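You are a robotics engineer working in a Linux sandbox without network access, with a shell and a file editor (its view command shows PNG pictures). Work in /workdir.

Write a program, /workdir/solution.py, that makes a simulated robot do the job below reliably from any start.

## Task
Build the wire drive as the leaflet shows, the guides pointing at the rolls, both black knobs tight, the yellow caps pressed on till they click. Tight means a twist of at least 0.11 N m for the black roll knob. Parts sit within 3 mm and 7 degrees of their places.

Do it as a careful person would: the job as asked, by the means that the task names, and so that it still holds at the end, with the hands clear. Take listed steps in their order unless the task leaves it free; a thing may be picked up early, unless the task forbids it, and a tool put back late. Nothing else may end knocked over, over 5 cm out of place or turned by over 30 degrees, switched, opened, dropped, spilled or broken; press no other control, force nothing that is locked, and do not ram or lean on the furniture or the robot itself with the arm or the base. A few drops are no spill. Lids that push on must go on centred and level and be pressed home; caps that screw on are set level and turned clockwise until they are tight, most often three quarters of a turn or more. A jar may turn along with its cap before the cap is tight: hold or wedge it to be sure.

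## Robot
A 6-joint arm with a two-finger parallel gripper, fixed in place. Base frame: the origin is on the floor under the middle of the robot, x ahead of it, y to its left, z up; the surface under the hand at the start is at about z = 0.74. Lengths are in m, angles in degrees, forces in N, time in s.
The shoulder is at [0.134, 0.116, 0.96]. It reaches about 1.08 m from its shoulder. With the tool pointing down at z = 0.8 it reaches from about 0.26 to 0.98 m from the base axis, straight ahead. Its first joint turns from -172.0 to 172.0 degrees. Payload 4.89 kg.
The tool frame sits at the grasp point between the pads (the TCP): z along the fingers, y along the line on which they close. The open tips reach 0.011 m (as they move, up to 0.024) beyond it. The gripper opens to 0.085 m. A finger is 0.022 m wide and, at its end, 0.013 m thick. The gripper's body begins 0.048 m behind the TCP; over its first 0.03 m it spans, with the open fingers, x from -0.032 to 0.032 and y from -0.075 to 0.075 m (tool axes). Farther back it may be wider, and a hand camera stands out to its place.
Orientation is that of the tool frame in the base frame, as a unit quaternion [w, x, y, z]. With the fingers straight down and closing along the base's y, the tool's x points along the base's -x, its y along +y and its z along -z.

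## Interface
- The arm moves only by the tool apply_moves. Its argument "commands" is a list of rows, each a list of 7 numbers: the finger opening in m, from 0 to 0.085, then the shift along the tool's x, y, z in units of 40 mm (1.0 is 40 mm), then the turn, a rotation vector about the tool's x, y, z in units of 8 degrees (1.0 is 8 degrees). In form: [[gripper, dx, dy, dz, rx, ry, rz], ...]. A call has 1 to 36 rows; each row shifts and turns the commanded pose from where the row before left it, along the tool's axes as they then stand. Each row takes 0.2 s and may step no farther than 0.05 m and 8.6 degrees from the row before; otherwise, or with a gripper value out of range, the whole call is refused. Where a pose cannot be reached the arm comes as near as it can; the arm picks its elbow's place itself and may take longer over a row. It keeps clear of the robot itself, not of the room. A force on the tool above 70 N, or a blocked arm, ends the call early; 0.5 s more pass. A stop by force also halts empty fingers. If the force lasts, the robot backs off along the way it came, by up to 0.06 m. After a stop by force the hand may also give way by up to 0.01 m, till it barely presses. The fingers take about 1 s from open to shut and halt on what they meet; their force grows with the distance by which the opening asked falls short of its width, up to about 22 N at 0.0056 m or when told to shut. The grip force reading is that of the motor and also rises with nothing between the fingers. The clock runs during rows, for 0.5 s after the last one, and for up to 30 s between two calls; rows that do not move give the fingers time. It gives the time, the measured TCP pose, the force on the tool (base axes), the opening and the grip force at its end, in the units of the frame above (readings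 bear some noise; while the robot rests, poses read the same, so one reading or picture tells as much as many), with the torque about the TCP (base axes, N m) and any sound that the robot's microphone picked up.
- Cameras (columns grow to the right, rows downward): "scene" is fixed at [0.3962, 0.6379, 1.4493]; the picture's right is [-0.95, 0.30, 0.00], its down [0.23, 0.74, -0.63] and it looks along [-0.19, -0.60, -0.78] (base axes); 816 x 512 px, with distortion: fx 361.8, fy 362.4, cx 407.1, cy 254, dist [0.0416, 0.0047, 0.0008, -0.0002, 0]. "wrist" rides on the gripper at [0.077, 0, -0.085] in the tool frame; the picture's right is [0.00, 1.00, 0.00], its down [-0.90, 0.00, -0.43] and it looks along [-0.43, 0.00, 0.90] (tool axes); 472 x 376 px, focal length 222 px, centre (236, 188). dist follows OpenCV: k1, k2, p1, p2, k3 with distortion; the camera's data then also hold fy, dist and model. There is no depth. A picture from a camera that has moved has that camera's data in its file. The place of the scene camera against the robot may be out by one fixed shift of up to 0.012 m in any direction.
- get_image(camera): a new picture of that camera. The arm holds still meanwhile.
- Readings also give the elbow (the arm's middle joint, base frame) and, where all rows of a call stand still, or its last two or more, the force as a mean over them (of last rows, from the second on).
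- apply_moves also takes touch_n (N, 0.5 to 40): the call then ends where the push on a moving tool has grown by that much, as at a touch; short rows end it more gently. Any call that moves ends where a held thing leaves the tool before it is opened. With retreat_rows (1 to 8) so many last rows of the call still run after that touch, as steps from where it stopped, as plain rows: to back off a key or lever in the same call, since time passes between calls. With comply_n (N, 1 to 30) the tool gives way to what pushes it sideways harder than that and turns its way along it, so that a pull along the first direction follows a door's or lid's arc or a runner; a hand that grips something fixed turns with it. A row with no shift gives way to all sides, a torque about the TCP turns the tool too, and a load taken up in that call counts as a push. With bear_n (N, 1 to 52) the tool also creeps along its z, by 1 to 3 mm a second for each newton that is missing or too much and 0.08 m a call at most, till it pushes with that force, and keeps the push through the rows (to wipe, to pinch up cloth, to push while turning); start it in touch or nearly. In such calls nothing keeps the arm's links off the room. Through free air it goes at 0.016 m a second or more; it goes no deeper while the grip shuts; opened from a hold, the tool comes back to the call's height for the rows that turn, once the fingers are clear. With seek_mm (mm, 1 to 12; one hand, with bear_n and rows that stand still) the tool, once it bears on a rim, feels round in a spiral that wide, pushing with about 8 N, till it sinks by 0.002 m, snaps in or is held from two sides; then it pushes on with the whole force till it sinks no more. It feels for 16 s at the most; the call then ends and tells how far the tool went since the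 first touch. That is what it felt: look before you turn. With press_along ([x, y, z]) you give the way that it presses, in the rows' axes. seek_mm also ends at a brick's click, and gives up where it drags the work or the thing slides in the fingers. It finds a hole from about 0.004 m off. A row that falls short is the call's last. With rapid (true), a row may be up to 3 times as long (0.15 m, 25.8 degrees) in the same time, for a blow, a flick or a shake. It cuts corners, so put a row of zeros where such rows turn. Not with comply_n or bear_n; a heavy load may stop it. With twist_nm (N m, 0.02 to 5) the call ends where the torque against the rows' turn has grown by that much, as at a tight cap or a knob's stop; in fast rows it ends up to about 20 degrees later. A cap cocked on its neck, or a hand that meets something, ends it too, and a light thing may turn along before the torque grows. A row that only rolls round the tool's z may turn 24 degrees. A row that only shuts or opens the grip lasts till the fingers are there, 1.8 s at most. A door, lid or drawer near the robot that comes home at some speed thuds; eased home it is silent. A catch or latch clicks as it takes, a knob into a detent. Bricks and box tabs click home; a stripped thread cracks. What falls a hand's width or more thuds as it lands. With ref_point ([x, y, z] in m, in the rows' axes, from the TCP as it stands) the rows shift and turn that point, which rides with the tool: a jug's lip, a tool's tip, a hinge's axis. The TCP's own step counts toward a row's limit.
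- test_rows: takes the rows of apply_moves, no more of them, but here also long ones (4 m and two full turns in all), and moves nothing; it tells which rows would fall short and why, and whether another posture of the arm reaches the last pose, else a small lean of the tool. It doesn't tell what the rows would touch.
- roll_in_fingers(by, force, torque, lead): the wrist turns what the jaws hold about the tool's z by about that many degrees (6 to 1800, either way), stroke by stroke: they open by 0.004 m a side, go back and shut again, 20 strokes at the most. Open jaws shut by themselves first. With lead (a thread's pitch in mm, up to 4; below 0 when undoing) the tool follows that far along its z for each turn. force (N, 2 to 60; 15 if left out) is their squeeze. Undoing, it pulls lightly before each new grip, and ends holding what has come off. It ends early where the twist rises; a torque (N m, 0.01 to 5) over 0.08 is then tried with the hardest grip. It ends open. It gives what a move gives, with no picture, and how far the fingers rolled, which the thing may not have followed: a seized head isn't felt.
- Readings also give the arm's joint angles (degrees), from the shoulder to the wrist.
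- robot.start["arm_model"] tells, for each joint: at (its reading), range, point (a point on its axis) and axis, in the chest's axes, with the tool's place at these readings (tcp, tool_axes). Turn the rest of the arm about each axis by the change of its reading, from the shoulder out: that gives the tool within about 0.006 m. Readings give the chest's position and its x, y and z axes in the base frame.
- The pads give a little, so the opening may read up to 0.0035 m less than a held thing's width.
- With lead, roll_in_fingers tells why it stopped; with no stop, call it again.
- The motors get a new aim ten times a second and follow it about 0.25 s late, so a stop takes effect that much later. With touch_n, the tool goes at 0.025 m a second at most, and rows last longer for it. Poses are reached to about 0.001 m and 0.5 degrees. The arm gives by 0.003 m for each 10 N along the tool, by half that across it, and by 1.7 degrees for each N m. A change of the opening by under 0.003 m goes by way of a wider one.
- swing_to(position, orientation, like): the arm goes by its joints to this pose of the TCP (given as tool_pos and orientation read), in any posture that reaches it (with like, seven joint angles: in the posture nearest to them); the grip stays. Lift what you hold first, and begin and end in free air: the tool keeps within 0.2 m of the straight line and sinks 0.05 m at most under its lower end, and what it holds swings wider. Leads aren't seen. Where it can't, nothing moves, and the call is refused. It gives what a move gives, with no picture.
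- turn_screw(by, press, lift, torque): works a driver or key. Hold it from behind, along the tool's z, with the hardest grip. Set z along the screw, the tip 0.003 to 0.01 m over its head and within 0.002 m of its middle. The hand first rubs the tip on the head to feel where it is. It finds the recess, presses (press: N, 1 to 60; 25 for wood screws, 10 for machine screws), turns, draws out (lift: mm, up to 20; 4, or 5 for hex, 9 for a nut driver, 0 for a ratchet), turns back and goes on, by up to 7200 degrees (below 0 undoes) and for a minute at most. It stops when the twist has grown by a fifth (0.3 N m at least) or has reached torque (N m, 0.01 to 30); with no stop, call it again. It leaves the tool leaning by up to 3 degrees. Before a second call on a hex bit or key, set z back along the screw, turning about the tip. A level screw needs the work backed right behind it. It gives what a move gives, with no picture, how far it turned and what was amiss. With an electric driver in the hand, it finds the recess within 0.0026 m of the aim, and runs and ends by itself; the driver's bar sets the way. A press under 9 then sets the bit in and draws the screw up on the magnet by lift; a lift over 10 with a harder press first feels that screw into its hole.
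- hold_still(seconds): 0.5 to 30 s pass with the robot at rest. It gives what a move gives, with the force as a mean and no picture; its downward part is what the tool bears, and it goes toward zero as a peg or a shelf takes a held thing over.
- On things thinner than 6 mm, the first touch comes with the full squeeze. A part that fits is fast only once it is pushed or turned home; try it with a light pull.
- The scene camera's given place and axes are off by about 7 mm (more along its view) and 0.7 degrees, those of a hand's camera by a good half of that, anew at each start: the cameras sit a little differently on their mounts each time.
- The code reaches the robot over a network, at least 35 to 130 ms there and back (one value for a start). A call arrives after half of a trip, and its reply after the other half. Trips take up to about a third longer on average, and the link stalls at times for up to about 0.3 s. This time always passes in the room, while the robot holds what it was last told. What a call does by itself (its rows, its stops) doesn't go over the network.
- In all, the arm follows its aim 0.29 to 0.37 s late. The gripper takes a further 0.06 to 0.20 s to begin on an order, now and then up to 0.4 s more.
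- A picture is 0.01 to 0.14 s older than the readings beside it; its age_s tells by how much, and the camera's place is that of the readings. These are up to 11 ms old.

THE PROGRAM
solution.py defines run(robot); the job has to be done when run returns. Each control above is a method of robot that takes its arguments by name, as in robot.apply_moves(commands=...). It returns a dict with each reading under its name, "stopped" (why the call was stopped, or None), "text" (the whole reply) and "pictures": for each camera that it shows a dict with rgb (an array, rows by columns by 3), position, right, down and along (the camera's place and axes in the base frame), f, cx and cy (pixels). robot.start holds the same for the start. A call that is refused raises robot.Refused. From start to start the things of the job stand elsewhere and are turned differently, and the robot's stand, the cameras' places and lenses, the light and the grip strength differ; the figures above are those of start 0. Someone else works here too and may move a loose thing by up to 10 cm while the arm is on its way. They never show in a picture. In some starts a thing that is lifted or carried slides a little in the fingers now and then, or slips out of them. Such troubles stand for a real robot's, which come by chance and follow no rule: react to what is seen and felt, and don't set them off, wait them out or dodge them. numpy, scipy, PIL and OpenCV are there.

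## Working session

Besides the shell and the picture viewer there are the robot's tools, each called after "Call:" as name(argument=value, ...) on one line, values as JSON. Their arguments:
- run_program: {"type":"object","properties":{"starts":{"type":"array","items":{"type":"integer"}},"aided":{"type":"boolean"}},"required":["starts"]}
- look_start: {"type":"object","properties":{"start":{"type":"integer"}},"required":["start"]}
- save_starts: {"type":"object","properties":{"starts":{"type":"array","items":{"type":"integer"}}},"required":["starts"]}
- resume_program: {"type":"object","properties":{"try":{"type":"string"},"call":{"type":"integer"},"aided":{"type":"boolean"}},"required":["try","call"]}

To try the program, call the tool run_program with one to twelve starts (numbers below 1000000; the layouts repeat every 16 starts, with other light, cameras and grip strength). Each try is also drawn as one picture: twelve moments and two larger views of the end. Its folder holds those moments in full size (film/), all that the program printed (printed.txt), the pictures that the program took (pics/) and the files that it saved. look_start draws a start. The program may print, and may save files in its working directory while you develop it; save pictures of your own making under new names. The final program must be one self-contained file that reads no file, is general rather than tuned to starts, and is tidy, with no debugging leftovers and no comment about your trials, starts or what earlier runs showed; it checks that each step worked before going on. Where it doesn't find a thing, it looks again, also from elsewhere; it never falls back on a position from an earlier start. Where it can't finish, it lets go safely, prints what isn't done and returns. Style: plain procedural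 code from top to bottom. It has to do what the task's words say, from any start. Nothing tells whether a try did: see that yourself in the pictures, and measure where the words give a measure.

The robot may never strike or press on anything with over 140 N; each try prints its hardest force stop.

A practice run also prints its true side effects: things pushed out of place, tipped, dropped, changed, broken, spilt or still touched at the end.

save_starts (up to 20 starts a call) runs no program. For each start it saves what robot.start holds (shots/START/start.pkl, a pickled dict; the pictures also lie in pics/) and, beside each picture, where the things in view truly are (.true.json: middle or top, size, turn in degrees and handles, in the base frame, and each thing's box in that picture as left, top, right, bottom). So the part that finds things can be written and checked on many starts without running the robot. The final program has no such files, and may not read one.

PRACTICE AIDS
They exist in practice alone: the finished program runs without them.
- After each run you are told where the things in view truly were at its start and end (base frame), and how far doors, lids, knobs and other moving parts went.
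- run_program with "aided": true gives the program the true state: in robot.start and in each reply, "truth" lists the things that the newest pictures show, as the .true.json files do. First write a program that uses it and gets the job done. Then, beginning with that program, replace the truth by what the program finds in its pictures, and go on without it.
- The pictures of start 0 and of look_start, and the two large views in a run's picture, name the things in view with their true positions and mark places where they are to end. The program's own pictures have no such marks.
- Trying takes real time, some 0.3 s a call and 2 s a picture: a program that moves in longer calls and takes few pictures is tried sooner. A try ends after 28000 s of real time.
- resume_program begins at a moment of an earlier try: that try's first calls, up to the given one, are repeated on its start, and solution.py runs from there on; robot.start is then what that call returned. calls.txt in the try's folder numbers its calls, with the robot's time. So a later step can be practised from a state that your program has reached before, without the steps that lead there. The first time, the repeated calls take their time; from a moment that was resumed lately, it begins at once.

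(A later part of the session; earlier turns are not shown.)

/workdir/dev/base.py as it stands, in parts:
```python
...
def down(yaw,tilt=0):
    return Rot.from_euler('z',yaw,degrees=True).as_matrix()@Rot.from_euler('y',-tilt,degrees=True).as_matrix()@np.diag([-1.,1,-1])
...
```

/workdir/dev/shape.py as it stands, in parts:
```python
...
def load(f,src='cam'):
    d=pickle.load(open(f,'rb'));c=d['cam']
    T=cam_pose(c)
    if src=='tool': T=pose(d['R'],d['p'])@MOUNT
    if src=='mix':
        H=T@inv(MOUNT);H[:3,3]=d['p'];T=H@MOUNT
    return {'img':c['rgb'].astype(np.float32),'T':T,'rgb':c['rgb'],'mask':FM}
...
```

```bash
mkdir -p /workdir/src; cd /workdir/src; cat > 00_head.py <<'E'
"""Builds the four-roll wire drive in the order of its leaflet.

The wrist camera finds the drive and is calibrated on it. Each part is then found on the bench, gripped, measured
in the fingers, felt into its seat and checked. Shapes are given in mm, all else is in m, radians and N.
The drive's frame lies on its plate, midway between the roll studs: x to the torch, y away from the robot, z up.
"""
from types import SimpleNamespace

import cv2
import numpy as np
from numpy.linalg import inv, norm
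from scipy.spatial import ConvexHull
from scipy.spatial.transform import Rotation

DEG = np.pi / 180
UP = np.array([0.0, 0.0, 1.0])


# ---------------------------------------------------------------- poses

def pose(rotation, position):
    frame = np.eye(4)
    frame[:3, :3], frame[:3, 3] = rotation, position
    return frame


def nudge(x=0.0, y=0.0, z=0.0, rx=0.0, ry=0.0, rz=0.0):
    """A shift and a rotation vector as a pose."""
    return pose(cv2.Rodrigues(np.array([rx, ry, rz], float))[0], [x, y, z])


def carry(frame, points):
    return np.asarray(points) @ frame[:3, :3].T + frame[:3, 3]


def wrap(angle):
    return (angle + np.pi) % (2 * np.pi) - np.pi


def yaw_of(frame):
    return np.arctan2(frame[1, 0], frame[0, 0])


def tool_pose(position, heading, tilt=0.0):
    """Fingers down, leaning by tilt toward the heading and closing across it; the camera rides behind them."""
    return nudge(*position, rz=heading) @ nudge(ry=np.pi - tilt)


def heading_of(tool):
    return np.arctan2(-tool[0, 1], tool[1, 1])


def tilt_of(tool):
    return np.arctan2(-tool[2, 0], -tool[2, 2])


E
cat > 10_shapes.py <<'E'
# ---------------------------------------------------------------- shapes, each made of convex solids

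def prism(outline, z0, z1):
    return np.array([[x, y, z] for z in (z0, z1) for x, y in outline], float)


def box(x0, x1, y0, y1, z0, z1):
    return prism([(x0, y0), (x1, y0), (x1, y1), (x0, y1)], z0, z1)


def post(x, y, *rings):
    """An upright solid of revolution through rings of (height, radius)."""
    turns = np.arange(32) * np.pi / 16
    return np.array([[x + r * np.cos(a), y + r * np.sin(a), z] for z, r in rings for a in turns])


def bore(x, y, z, radius):
    """The mouth of a hole, as a thin disc."""
    return post(x, y, (z - 0.3, radius), (z + 0.02, radius))


def rod(*rings):
    """A solid of revolution about x."""
    return post(0, 0, *rings)[:, [2, 0, 1]]


def cradle(start, end, floor, top):
    """A U-shaped rest along x."""
    wall = prism([(10.3, 0), (5.4, 0), (5.4, top - 3), (7, top), (10.3, top)], start, end)[:, [2, 0, 1]]
    return [box(start, end, -10.2, 10.2, 0, floor), wall, wall * [1, -1, 1]]


def make_shape(*pieces):
    """Edges and face planes of pieces of (material, corners)."""
    ends, normals, planes = [], [], []
    solids = [corners / 1000 for _, corners in pieces]
    for solid in solids:
        hull = ConvexHull(solid)
        for a, (face, neighbours) in enumerate(zip(hull.simplices, hull.neighbors)):
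            for k, b in enumerate(neighbours):
                if a < b and hull.equations[a, :3] @ hull.equations[b, :3] < 0.9999:
                    ends.append(solid[np.delete(face, k)])
                    normals.append(hull.equations[[a, b], :3])
        planes.append(np.unique(hull.equations.round(6), axis=0))
    normals = np.array(normals)
    return SimpleNamespace(materials=[material for material, _ in pieces], solids=solids, planes=planes,
                           corners=np.vstack(solids), ends=np.array(ends), normals=normals,
                           sharp=(normals[:, 0] * normals[:, 1]).sum(1) < 0.8)


def drive_shape():
    middle = [box(-110.4, 110.4, -47.8, 115, -7, 0), post(0, -21.2, (0, 3.85), (20.3, 3.85), (21.3, 2.9)),
              box(-11.2, 11.2, 26.1, 28.8, 0, 6.6), box(-5.2, 5.2, 8.2, 10.9, 0, 6.6)]
    half = [box(4.4, 89.5, 48.3, 75.3, 0, 9.7), box(8.5, 11.2, 15.4, 26.1, 0, 6.6),
            post(32, 0, (0, 4.8), (21.9, 4.8)), post(32, 0, (21.9, 2.7), (29.6, 2.7), (30.3, 2)),
            post(16, 64.2, (9.7, 3.9), (33.9, 3.9), (34.8, 3))]
    half += [solid + [0, 18.5, 0] for solid in cradle(76.2, 95.9, 10.5, 18.5)]
    half += [solid[:, [1, 0, 2]] + [70, 0, 0] for solid in cradle(84.7, 107.5, 12.6, 21.2)]
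    return make_shape(*[("steel", solid) for solid in middle + half + [solid * [-1, 1, 1] for solid in half]])


def guide_shape(material):
    return make_shape((material, rod((-28, 6.8), (-12.4, 6.8))), (material, rod((-12.4, 4.6), (8.4, 4.6))),
                      (material, rod((8.4, 6.8), (17, 6.8), (28, 1.9))))


def arm_shape(material, side):
    tab = [(7.9, -12.9), (30.1, -12.9), (21, -36.6), (11.2, -36.6), (7.9, -30)]
    pieces = [("steel", post(16, -29.7, (0.4, 14.2), (12, 14.2))), (material, post(0, 0, (0, 9.7), (15.5, 9.7))),
              (material, box(7.9, 71.6, -12.9, 1.6, 0, 15.5)), (material, prism(tab, 13, 15.5)),
              ("hole", bore(0, 0, 15.5, 4.3)), ("steel", post(16, -29.7, (15.5, 4.3), (18, 4.3)))]
    return make_shape(*[(name, solid * [side, 1, 1]) for name, solid in pieces])


DRIVE = drive_shape()
DRIVE_HEIGHT = 0.072  # of its plate over the bench
DRIVE_ROOM = make_shape(("steel", box(-112, 112, -49, 116, -9, 2)), ("steel", box(-98, 98, -38, 116, 0, 44)),
                        ("steel", box(-76, 76, -61, 116, -72, 0)), ("black", box(-150, 0, -12, 46, -72, -9)))
SHAPES = {
    "block": make_shape(("brass", box(-8, 8, -6.9, 6.9, 0, 29)), ("black", post(0, 0, (29, 3.8), (31.8, 3.8)))),
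    "pinion": make_shape(("brass", post(0, 0, (0, 14), (10, 14))), ("brass", post(0, 0, (10, 8), (20.4, 8))),
                         ("hole", bore(0, 0, 20.4, 4.4))),
    "gear": make_shape(("black", post(0, 0, (0, 24.8), (9, 24.8))), ("black", post(0, 0, (9, 9), (21, 9))),
                       ("steel", bore(0, 0, 21, 8.95)), ("hole", bore(0, 0, 21.02, 5.3))),
    "roll": make_shape(("steel", post(0, 0, (0, 18.3), (11.5, 18.3))), ("hole", bore(0, 0, 11.5, 9.5))),
    "blue guide": guide_shape("blue"),
    "brass guide": guide_shape("brass"),
    "knob": make_shape(("black", post(0, 0, (0, 11.7), (8, 11.7))), ("black", post(0, 0, (8, 12.4), (17.3, 12.4)))),
    "red arm": arm_shape("red", -1),
    "green arm": arm_shape("green", 1),
    "tensioner": make_shape(("orange", rod((-28, 7.3), (-13.5, 7.3))), ("steel", rod((-13.5, 5), (10.8, 5))),
                            ("steel", rod((10.8, 7), (19.2, 7))), ("steel", rod((19.2, 3.3), (27.5, 3.3)))),
    "cap": make_shape(("yellow", post(0, 0, (0, 8), (11.5, 8)))),
}


def tip_depth(opening):
    """How far the fingertips reach beyond the TCP; their links swing them outward as they shut."""
    return np.sqrt(0.0575 ** 2 - (opening / 2 - 0.0057) ** 2) - 0.033


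def hand_solids(opening):
    """The pads, links and palm of the gripper in the tool's frame."""
    y, z = 500 * opening, 1000 * tip_depth(opening)
    sides = [(11, [(y, z), (y + 8, z), (y + 8, z - 38), (y, z - 38)]),
             (14, [(y + 6, z - 17), (y + 13, z - 17), (y + 33, z - 48), (y + 30, z - 58), (y + 1, z - 46)]),
             (20, [(y + 1, z - 40), (y + 14, z - 40), (y + 14, z - 52), (20, -80), (6, -75)]),
             (14, [(y + 33, z - 48), (y + 18, z - 52), (45, -90), (70, -90), (66, -62)])]
    finger = [prism(outline, -width, width)[:, [2, 0, 1]] for width, outline in sides]
    palm = [box(-21, 21, -22, 22, -80, -62), box(-38, 38, -42, 42, -100, -76)]
    return [solid / 1000 for solid in finger + [solid * [1, -1, 1] for solid in finger] + palm]


E
cat > 20_arm.py <<'E'
# ---------------------------------------------------------------- moving the arm

OPEN = 0.085
SHOULDER = np.array([0.06, 0.0, 0.96])
ROLL_LIMIT = 172 * DEG


def swivel(point):
    """The first joint's angle with the wrist over this point."""
    x, y, _ = point - SHOULDER
    return np.arctan2(y, x) - np.arcsin(0.134 / max(np.hypot(x, y), 0.2))


def reachable(tool, spare=0.012):
    """Whether the arm is long enough, with some to spare, and the wrist can roll that far."""
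    wrist = tool[:3, 3] - 0.242 * tool[:3, 2]
    angle = swivel(wrist)
    side = np.array([-np.sin(angle), np.cos(angle), 0])
    link = np.cross(side, tool[:3, 2])
    link /= norm(link)
    stretch = norm(wrist + 0.1 * link - 0.134 * side - SHOULDER)
    return 0.22 < stretch < 0.817 - spare and link @ tool[:3, 0] > np.cos(ROLL_LIMIT + 0.2 * DEG)


def take_reading(job, reply):
    w, x, y, z = reply["orientation"]
    job.reply = reply
    job.at = pose(Rotation.from_quat([x, y, z, w]).as_matrix(), reply["tool_pos"] + job.bias)
    return reply


def send(job, poses, rest=0, **options):
    """Moves through poses that lie a row apart, then rests for some rows. Returns why it stopped, if it did."""
    rows = []
    for target in poses:
        step = inv(job.aim) @ target
        turn = Rotation.from_matrix(step[:3, :3]).as_rotvec()
        rows.append([job.grip, *(step[:3, 3] / 0.04).tolist(), *(turn / (8 * DEG)).tolist()])
        job.aim = target
    rows += [[job.grip, 0, 0, 0, 0, 0, 0]] * rest
    for first in range(0, len(rows), 36):
        if take_reading(job, job.robot.apply_moves(commands=rows[first:first + 36], **options))["stopped"]:
            break
    if job.reply["stopped"] or "bear_n" in options or norm(job.at[:3, 3] - job.aim[:3, 3]) > 0.012:
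        job.aim = job.at
    return job.reply["stopped"]


def path(start, end, step=0.045):
    """Poses along a straight line; the heading turns the way that the wrist's range allows."""
    a, b = start[:3, 3], end[:3, 3]
    roll_a, roll_b = wrap(heading_of(start) - swivel(a)), wrap(heading_of(end) - swivel(b))
    tilt_a, tilt_b = tilt_of(start), tilt_of(end)
    turn = abs(roll_b - roll_a + swivel(b) - swivel(a)) + abs(tilt_b - tilt_a)
    count = int(max(norm(b - a) / step, turn / (7 * DEG))) + 1
    while True:
        poses = [start]
        for s in np.arange(1, count + 1) / count:
            point = a + s * (b - a)
            heading = swivel(point) + roll_a + s * (roll_b - roll_a)
            poses.append(tool_pose(point, heading, tilt_a + s * (tilt_b - tilt_a)))
        if all(np.trace(p[:3, :3].T @ q[:3, :3]) > 1 + 2 * np.cos(8.3 * DEG) for p, q in zip(poses, poses[1:])):
            return poses[1:]
        count += 1


def move(job, *targets, step=0.045, rest=0, **options):
    poses = [job.aim]
    for target in targets:
        poses += path(poses[-1], target, step)
    return send(job, poses[1:], rest, **options)


def settle(job, target, within=0.0006, tries=4):
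    """Moves to a pose in free air and trims what the readings show to be amiss."""
    for _ in range(tries):
        if move(job, target, rest=2):
            return
        miss = inv(target) @ job.at
        turn = Rotation.from_matrix(miss[:3, :3]).as_rotvec()
        job.aim = target @ nudge(*miss[:3, 3] * 0.7, *turn * 0.5)
        if norm(job.at[:2, 3] - target[:2, 3]) < within and norm(turn) < 0.5 * DEG:
            return


def raised(tool, height):
    """The pose at no less than this height."""
    return nudge(z=max(height - tool[2, 3], 0)) @ tool


def drawn_in(tool):
    """The pose, moved toward the robot till it is within reach."""
    inward = (SHOULDER - tool[:3, 3]) * [1, 1, 0]
    for distance in np.arange(0, 0.3, 0.005):
        nearer = nudge(*inward * distance / norm(inward)) @ tool
        if reachable(nearer, 0.004):
            return nearer
    return tool


def travel(job, target, rest=2):
    """Goes up, across above everything on the bench, and down."""
    height = job.bench + 0.155
    corners = [drawn_in(raised(job.aim, height)), drawn_in(raised(target, height)), target]
    poses = [job.aim]
    for corner in corners:
        if norm(corner - poses[-1]) > 1e-4:
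            poses += [drawn_in(p) for p in path(poses[-1], corner, 0.04)]
    stopped = send(job, poses[1:], rest)
    if stopped:
        raise RuntimeError("the arm was stopped on its way: " + stopped)


def set_grip(job, opening):
    job.grip = float(np.clip(opening, 0, OPEN))
    send(job, [], rest=3)


E
cat > 30_see.py <<'E'
# ---------------------------------------------------------------- pictures and shapes in them

MOUNT = nudge(0.077, 0, -0.085, ry=-25.45 * DEG) @ nudge(rz=np.pi / 2)


def camera_pose(shot):
    axes = np.column_stack([shot["right"], shot["down"], shot["along"]])
    return pose(Rotation.from_matrix(axes).as_matrix(), shot["position"])


def project(picture, frame, points):
    """The pixels of points whose frame is given in the camera's."""
    seen = carry(frame, points)
    flat = seen[:, :2] / np.maximum(seen[:, 2:], 0.005)
    return flat * (1 + picture.bulge * (flat ** 2).sum(1, keepdims=True)) * picture.focal + picture.centre


def paint(canvas, pixels, value):
    outline = cv2.convexHull(np.clip(pixels * 16, -1e6, 1e6).round().astype(np.int32))
    cv2.fillConvexPoly(canvas, outline, value, shift=4)


def make_picture(shot):
    rgb = np.asarray(shot["rgb"], np.float32)
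    return SimpleNamespace(rgb=rgb, given=camera_pose(shot), focal=shot["f"], bulge=shot.get("dist", [0])[0],
                           centre=np.array([shot["cx"], shot["cy"]]) - 0.5, covered=np.zeros(rgb.shape[:2], bool))


def wrist_picture(job, shot, opening):
    """A picture with the pose of the tool that took it and the pixels that the hand covers."""
    picture = make_picture(shot)
    picture.tool = picture.given @ inv(MOUNT)
    picture.camera = picture.given @ job.mount
    covered = np.zeros(picture.covered.shape, np.uint8)
    for solid in hand_solids(opening):
        paint(covered, project(picture, inv(MOUNT @ job.mount), solid), 1)
    margin = 5 if job.calibrated else 21
    picture.covered = cv2.dilate(covered, np.ones((margin, margin), np.uint8)) > 0
    return picture


def snap(job):
    """Takes a wrist picture. The camera's pose is the finer reading, so the tool's readings are tied to it."""
    picture = wrist_picture(job, job.robot.get_image(camera="wrist")["pictures"]["wrist"], job.reply["opening"])
    change = picture.tool[:3, 3] - job.at[:3, 3]
    job.bias = job.bias + change
    job.at, job.aim = nudge(*change) @ job.at, nudge(*change) @ job.aim
    return picture


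def view_pose(job, target, heading, distance, slant=0.0, tilt=0.0):
    """The tool's pose with the camera at this distance from the target, looking at it slant off the vertical."""
    ray = [np.sin(slant) * np.cos(heading), np.sin(slant) * np.sin(heading), -np.cos(slant)]
    tool = tool_pose(target - distance * np.array(ray), heading, tilt) @ nudge(*-MOUNT[:3, 3])
    return raised(tool, job.bench + 0.145)


def look_at(job, target, heading, distance, slant=0.0, tilt=0.0):
    """Takes a picture of the target, from farther inward and more aslant if the wanted pose is out of reach."""
    outward = np.arctan2(target[1], target[0] - SHOULDER[0])
    views = [view_pose(job, target, heading, distance, slant, tilt)]
    views += [view_pose(job, target, outward, distance, a * DEG, max(a - 10, 0) * DEG) for a in range(10, 55, 5)]
    travel(job, next((view for view in views if reachable(view)), drawn_in(views[-1])))
    return snap(job)


def in_view(picture, pixels, margin=4):
    rows, columns = picture.covered.shape
    inside = ((pixels >= margin) & (pixels < [columns - 1 - margin, rows - 1 - margin])).all(1)
    x, y = pixels[inside].round().astype(int).T
    inside[inside] = ~picture.covered[y, x]
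    return inside


def behind(shape, points, eye):
    """Which points the shape hides from the eye."""
    hidden = np.zeros(len(points), bool)
    rays = eye - points
    for planes in shape.planes:
        gap = points @ planes[:, :3].T + planes[:, 3] + 5e-5
        rate = rays @ planes[:, :3].T
        crossing = -gap / np.where(np.abs(rate) < 1e-12, 1e-12, rate)
        hidden |= np.where(rate >= 0, crossing, 1).min(1) > np.maximum(np.where(rate < 0, crossing, 0).max(1), 0)
    return hidden


def outline(picture, shape, frame):
    """Points on the shape's visible edges, with their pixels and the edges' normals in the picture."""
    eye = inv(frame)[:3, 3]
    facing = np.einsum("ijk,ik->ij", shape.normals, eye - shape.ends[:, 0]) > 0
    ends = shape.ends[(facing[:, 0] != facing[:, 1]) | (shape.sharp & facing[:, 0])]
    lengths = norm(ends[:, 1] - ends[:, 0], axis=1)
    marks = np.cumsum(lengths)
    spots = np.arange(0, marks[-1], max(marks[-1] / 1500, norm(eye) / picture.focal))
    edge = np.searchsorted(marks, spots)
    along = (ends[edge, 1] - ends[edge, 0]) / lengths[edge, None]
    points = ends[edge, 0] + along * (marks[edge] - spots)[:, None]
    pixels = project(picture, frame, points)
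    tangents = (project(picture, frame, points + 1e-5 * along) - pixels) * norm(eye) / picture.focal / 1e-5
    keep = in_view(picture, pixels) & (norm(tangents, axis=1) > 0.3)
    keep[keep] = ~behind(shape, points[keep], eye)
    normals = tangents[keep, ::-1] * [1, -1]
    return points[keep], pixels[keep], normals / norm(normals, axis=1, keepdims=True)


def sample(image, pixels):
    return cv2.remap(image, pixels.astype(np.float32), None, cv2.INTER_CUBIC, borderMode=cv2.BORDER_REPLICATE)


def best_shift(picture, pixels, normals, reach):
    """The shift in the picture that lays an outline on the most contrast."""
    steps = np.arange(-reach, reach + 1)
    shifts = np.stack(np.meshgrid(steps, steps), -1).reshape(-1, 2)
    few = slice(None, None, len(pixels) // 400 + 1)
    spots, across = pixels[few, None] + shifts, 0.8 * normals[few, None]
    contrast = norm(sample(picture.rgb, spots + across) - sample(picture.rgb, spots - across), axis=2)
    return shifts[(contrast / (contrast + 30)).mean(0).argmax()]


def nearest_edges(picture, pixels, normals, spread):
    """For each pixel, the offset along its normal to the likeliest edge, and how clear that edge is (0 to 1)."""
    steps = np.arange(-np.ceil(2.5 * spread) - 1, np.ceil(2.5 * spread) + 1.1, 0.5)
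    lines = pixels[:, None] + steps[:, None] * normals[:, None]
    aside = 0.8 * normals[:, None, ::-1] * [1, -1]
    profile = (sample(picture.rgb, lines - aside) + sample(picture.rgb, lines) + sample(picture.rgb, lines + aside)) / 3
    slope = norm(profile[:, 2:] - profile[:, :-2], axis=2)
    left, middle, right = slope[:, :-2], slope[:, 1:-1], slope[:, 2:]
    peaks = (middle > left) & (middle >= right) & (middle > 4)
    offsets = steps[2:-2] + 0.25 * peaks * (left - right) / np.minimum(left - 2 * middle + right, -1e-6)
    clarity = peaks * middle / (middle + 25)
    best = np.arange(len(pixels)), (clarity * np.exp(-0.3 * (offsets / spread) ** 2)).argmax(1)
    return offsets[best], clarity[best]


def fit_edges(shape, pictures, frame_in, spreads, reach=0, first=None):
    """Finds the numbers x, each about as small as its spread, for which frame_in(picture, x) lays the shape's
    edges on those of the pictures. Returns them and the support, the share of the outline that is found."""
    spreads = np.array(spreads, float)
    x = np.zeros(len(spreads)) if first is None else np.array(first, float)
    support = 0.0
    for spread in (2, 1.5, 1, 0.7, 0.6, 0.5):
        slopes, gaps, clarities = [], [], []
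        for picture in pictures:
            points, pixels, normals = outline(picture, shape, frame_in(picture, x))
            if len(points) < 10:
                continue
            shift = best_shift(picture, pixels, normals, reach) if reach else np.zeros(2)
            offsets, clarity = nearest_edges(picture, pixels + shift, normals, spread)
            moved = [project(picture, frame_in(picture, x + 1e-6 * unit), points) for unit in np.eye(len(x))]
            slopes.append(((np.array(moved) - pixels) * normals).sum(2).T * spreads / 1e-6)
            gaps.append(offsets + normals @ shift)
            clarities.append(clarity)
        if not slopes:
            return x, 0.0
        slopes, gaps, clarity = np.vstack(slopes), np.concatenate(gaps), np.concatenate(clarities)
        misses = np.zeros(len(gaps)) if reach else gaps
        for _ in range(6):
            weighted = slopes.T * clarity / (1 + 1.7 * (misses / spread) ** 2) ** 2
            change = np.linalg.solve(weighted @ slopes + np.eye(len(x)), weighted @ gaps - x / spreads)
            misses = gaps - slopes @ change
        x, reach = x + change * spreads, 0
        support = np.mean(clarity * (np.abs(misses) < 0.7))
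    return x, support


E
cat > 40_drive.py <<'E'
# ---------------------------------------------------------------- finding the drive

PLATE_MIDDLE = np.array([0, 0.0336, 0])


def plate_guesses(picture, height, middle, span, cell):
    """Poses of the drive where the picture shows a grey rectangle of its plate's size amid wood, best first."""
    steps = np.arange(-span, span, cell)
    grid = np.stack(np.meshgrid(middle[0] + steps, middle[1] + steps, [height]), -1)[:, :, 0]
    frame = inv(picture.given)
    pixels = project(picture, frame, grid.reshape(-1, 3))
    seen = (in_view(picture, pixels, 1) & (carry(frame, grid.reshape(-1, 3))[:, 2] > 0.05)).reshape(grid.shape[:2])
    rgb = np.maximum(sample(picture.rgb, np.clip(pixels, -9, 9999).reshape(*grid.shape[:2], 2)), 0) + 8
    warmth = np.clip(np.log(rgb[..., 0] / rgb[..., 2]), -0.1, 0.45)
    layers = np.dstack([seen, seen * warmth, seen * warmth ** 2, seen * np.log(rgb[..., 1])]).astype(np.float32)
    x, y = np.meshgrid(*2 * [np.arange(-round(0.17 / cell), round(0.17 / cell) + 1) * cell])
    scores, yaws = [], np.arange(0, 180, 4) * DEG
    for yaw in yaws:
        outside = np.maximum(np.abs(x * np.cos(yaw) + y * np.sin(yaw)) - 0.110,
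                             np.abs(y * np.cos(yaw) - x * np.sin(yaw)) - 0.081)
        means = []
        for zone in (outside < 0, (outside < 0) & (outside > -0.015), (outside > 0) & (outside < 0.015)):
            sums = cv2.filter2D(layers, -1, np.float32(zone / zone.sum()), borderType=cv2.BORDER_CONSTANT)
            means.append(np.moveaxis(sums / np.maximum(sums[..., :1], 0.6), 2, 0))
        plate, rim, around = means
        unevenness = np.sqrt(np.maximum(plate[2] - plate[1] ** 2, 0))
        odd_brightness = np.maximum(np.abs(plate[3] - around[3] + 0.25) - 0.35, 0)
        score = around[1] - rim[1] - unevenness - odd_brightness
        scores.append(np.where(np.minimum(plate[0], around[0]) > 0.999, score, -1))
    scores = np.array(scores) - (np.abs(norm(grid[..., :2], axis=2) - 0.68) > 0.33)
    guesses = []
    while len(guesses) < 3 and scores.max() > 0.03:
        k, row, column = np.unravel_index(scores.argmax(), scores.shape)
        centre = grid[row, column]
        yaw = yaws[k] + np.pi * (centre[1] * np.cos(yaws[k]) < centre[0] * np.sin(yaws[k]))
        guesses.append(nudge(*centre, rz=yaw) @ nudge(*-PLATE_MIDDLE))
        scores[:, norm(grid - centre, axis=2) < 0.15] = -1
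    return guesses


def measure_drive(job, guess):
    """Fits the drive's pose and the camera's mounting together, to views from several sides."""
    centre = carry(guess, PLATE_MIDDLE)
    picture = look_at(job, centre, yaw_of(guess) + np.pi / 2, 0.3, 8 * DEG)
    guesses = plate_guesses(picture, centre[2], centre, 0.3, 0.003)
    if not guesses:
        return False
    drive, pictures, x = guesses[0], [picture], None

    def frame_in(picture, x):
        return inv(picture.given @ nudge(*x[4:])) @ drive @ nudge(*x[:3], rz=x[3])

    spreads = [0.01, 0.01, 0.005, 0.05, 0.003, 0.003, 0.006, 0.008, 0.008, 0.008]
    x, support = fit_edges(DRIVE, pictures, frame_in, spreads, reach=8)
    x, support = fit_edges(DRIVE, pictures, frame_in, spreads, first=x)
    if support < 0.25:
        return False
    for turn, distance, slant, tilt in [(0, 0.18, 38, 24), (90, 0.18, 15, 0), (90, 0.18, 38, 24), (0, 0.17, -4, -22),
                                        (-90, 0.18, 15, 0), (-90, 0.18, 38, 24)]:
        heading = yaw_of(drive) + (90 + turn) * DEG
        pictures.append(look_at(job, carry(drive, [0, 0.025, 0]), heading, distance, slant * DEG, tilt * DEG))
        x, support = fit_edges(DRIVE, pictures, frame_in, spreads, reach=9, first=x)
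    x, support = fit_edges(DRIVE, pictures, frame_in, spreads, first=x)
    if support < 0.25:
        return False
    job.drive, job.mount, job.calibrated = drive @ nudge(*x[:3], rz=x[3]), nudge(*x[4:]), True
    job.bench = job.drive[2, 3] - DRIVE_HEIGHT
    return True


def find_drive(job):
    """Tries what the scene camera suggests, then searches round the robot with the wrist camera."""
    height = job.bench + DRIVE_HEIGHT
    scene = make_picture(job.robot.start["pictures"]["scene"])
    if any(measure_drive(job, guess) for guess in plate_guesses(scene, height, [0, 0], 1.15, 0.006)):
        return
    first = np.arctan2(*job.robot.start["tool_pos"][1::-1])
    for turn in (0, 35, -35, 70, -70, 105, -105):
        azimuth = np.clip(first + turn * DEG, -130 * DEG, 140 * DEG)
        centre = np.array([0.68 * np.cos(azimuth), 0.68 * np.sin(azimuth), height])
        picture = look_at(job, centre, azimuth, 0.42, 15 * DEG)
        if any(measure_drive(job, guess) for guess in plate_guesses(picture, height, centre, 0.6, 0.005)):
            return
    raise RuntimeError("the drive was not found")


def start_job(robot):
    job = SimpleNamespace(robot=robot, bias=np.zeros(3), grip=OPEN, mount=np.eye(4), calibrated=False, bench=0.74)
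    take_reading(job, robot.start)
    job.aim = job.at
    return job


E
cd ..; cat > dev/lib.py <<'E'
import glob,json,pickle,sys,time,os
for _f in sorted(glob.glob('/workdir/src/*.py')): exec(compile(open(_f).read(),_f,'exec'))
np.set_printoptions(suppress=True,linewidth=170,precision=4)
def shot_of(path):
    c=json.load(open(path.replace('.png','.json')));c={k:(np.array(v) if isinstance(v,list) else v) for k,v in c.items()}
    c['rgb']=cv2.imread(path)[:,:,::-1].copy();return c
def overlay(pic,items,z=3,crop=None):
    uv=[outline(pic,s,f)[1] for s,f in items];uv=np.vstack(uv) if uv else np.zeros((0,2))
    lo,hi=(np.array(crop[:2]),np.array(crop[2:])) if crop is not None else (np.zeros(2,int),np.array(pic.rgb.shape[1::-1]))
    rgb=pic.rgb.copy();m=pic.covered.astype(np.uint8);rgb[(m-cv2.erode(m,np.ones((3,3))))>0]=(0,255,255)
    im=cv2.resize(rgb[lo[1]:hi[1],lo[0]:hi[0],::-1].astype(np.uint8),None,fx=z,fy=z,interpolation=cv2.INTER_CUBIC)
    for q in (uv-lo+.5)*z-.5: cv2.circle(im,(int(round(q[0])),int(round(q[1]))),1 if z>2.5 else 0,(255,0,255),-1)
    return im
E
cat > dev/t3.py <<'E'
from lib import *
print(MOUNT)
for s in range(16):
    d=pickle.load(open(f'/workdir/shots/{s}/start.pkl','rb'));t=time.time()
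    g=plate_guesses(make_picture(d['pictures']['scene']),.812,[0,0],1.15,.006)
    m=np.mean([t['centre'] for t in json.load(open(f'/workdir/shots/{s}/pics/000_scene.true.json'))['things']],0)
    print(s,m[:2],[(*x[:2,3].round(3).tolist(),round(yaw_of(x)/DEG)) for x in g],round(time.time()-t,1))
E
cd dev; python3 t3.py
```

```text
[[ 0.     -0.903  -0.4297  0.077 ]
 [ 1.      0.      0.      0.    ]
 [ 0.     -0.4297  0.903  -0.085 ]
 [ 0.      0.      0.      1.    ]]
0 [0.6963 0.0013] [(0.64, 0.027, -92), (-0.477, -0.863, -120), (-0.315, -0.593, -120)] 10.1
1 [0.5512 0.5696] [(0.489, 0.524, -44)] 10.0
2 [0.4091 0.5952] [(0.328, 0.54, -40), (0.506, -0.583, -64), (0.42, -0.439, -52)] 10.4
3 [0.4123 0.6188] [(0.387, 0.578, -44), (-0.583, 0.354, 16)] 9.9
4 [ 0.5997 -0.3418] [(0.536, -0.312, 180), (0.864, 0.101, -128)] 8.3
5 [0.3546 0.5094] [(0.315, 0.518, -44)] 9.5
6 [0.4796 0.5792] [(0.399, 0.536, -44), (0.273, 0.17, -44), (0.669, 0.573, -60)] 9.8
7 [0.4769 0.5663] [(0.439, 0.538, -48), (-0.131, 0.65, 44), (-0.701, -0.14, 160)] 9.9
8 [ 0.6166 -0.4941] [(0.604, -0.428, -140), (0.891, 0.218, -136), (0.539, 0.764, -100)] 10.2
9 [ 0.6071 -0.2079] [(0.567, -0.202, -136), (0.867, 0.434, -136), (0.727, -0.522, -132)] 11.0
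10 [0.3914 0.4852] [(0.336, 0.443, -36)] 9.0
11 [0.4906 0.4353] [(0.423, 0.398, -44)] 10.0
12 [0.797  0.1518] [(0.706, 0.183, -92), (0.299, -0.676, -80), (0.096, -0.975, 124)] 9.1
13 [0.3439 0.4908] [(0.333, 0.392, -44), (-0.157, 0.596, 100), (-0.272, 0.853, 24)] 10.3
14 [ 0.5992 -0.0072] [(0.502, -0.005, -88), (0.232, 0.637, -88), (0.238, 0.879, -92)] 10.1
15 [0.4734 0.382 ] [(0.387, 0.314, -44), (0.625, 0.46, -48)] 10.5
```

```bash
cd /workdir; ls; wc -l src/*.py dev/*.py
```

```text
dev
pics
runs
shots
solution.py
src
start0
v
   56 src/00_head.py
  113 src/10_shapes.py
  118 src/20_arm.py
  165 src/30_see.py
   93 src/40_drive.py
   54 dev/ba0.py
   34 dev/base.py
   81 dev/eng.py
   29 dev/fitdrive.py
   19 dev/fitdrive2.py
   17 dev/fitdrive3.py
   39 dev/fitparts.py
   39 dev/fitparts2.py
   19 dev/geo.py
    8 dev/lay.py
    7 dev/leaf.py
   13 dev/lib.py
   11 dev/ov.py
   63 dev/shape.py
   14 dev/t1.py
    1 dev/t2.py
    7 dev/t3.py
 1000 total
```

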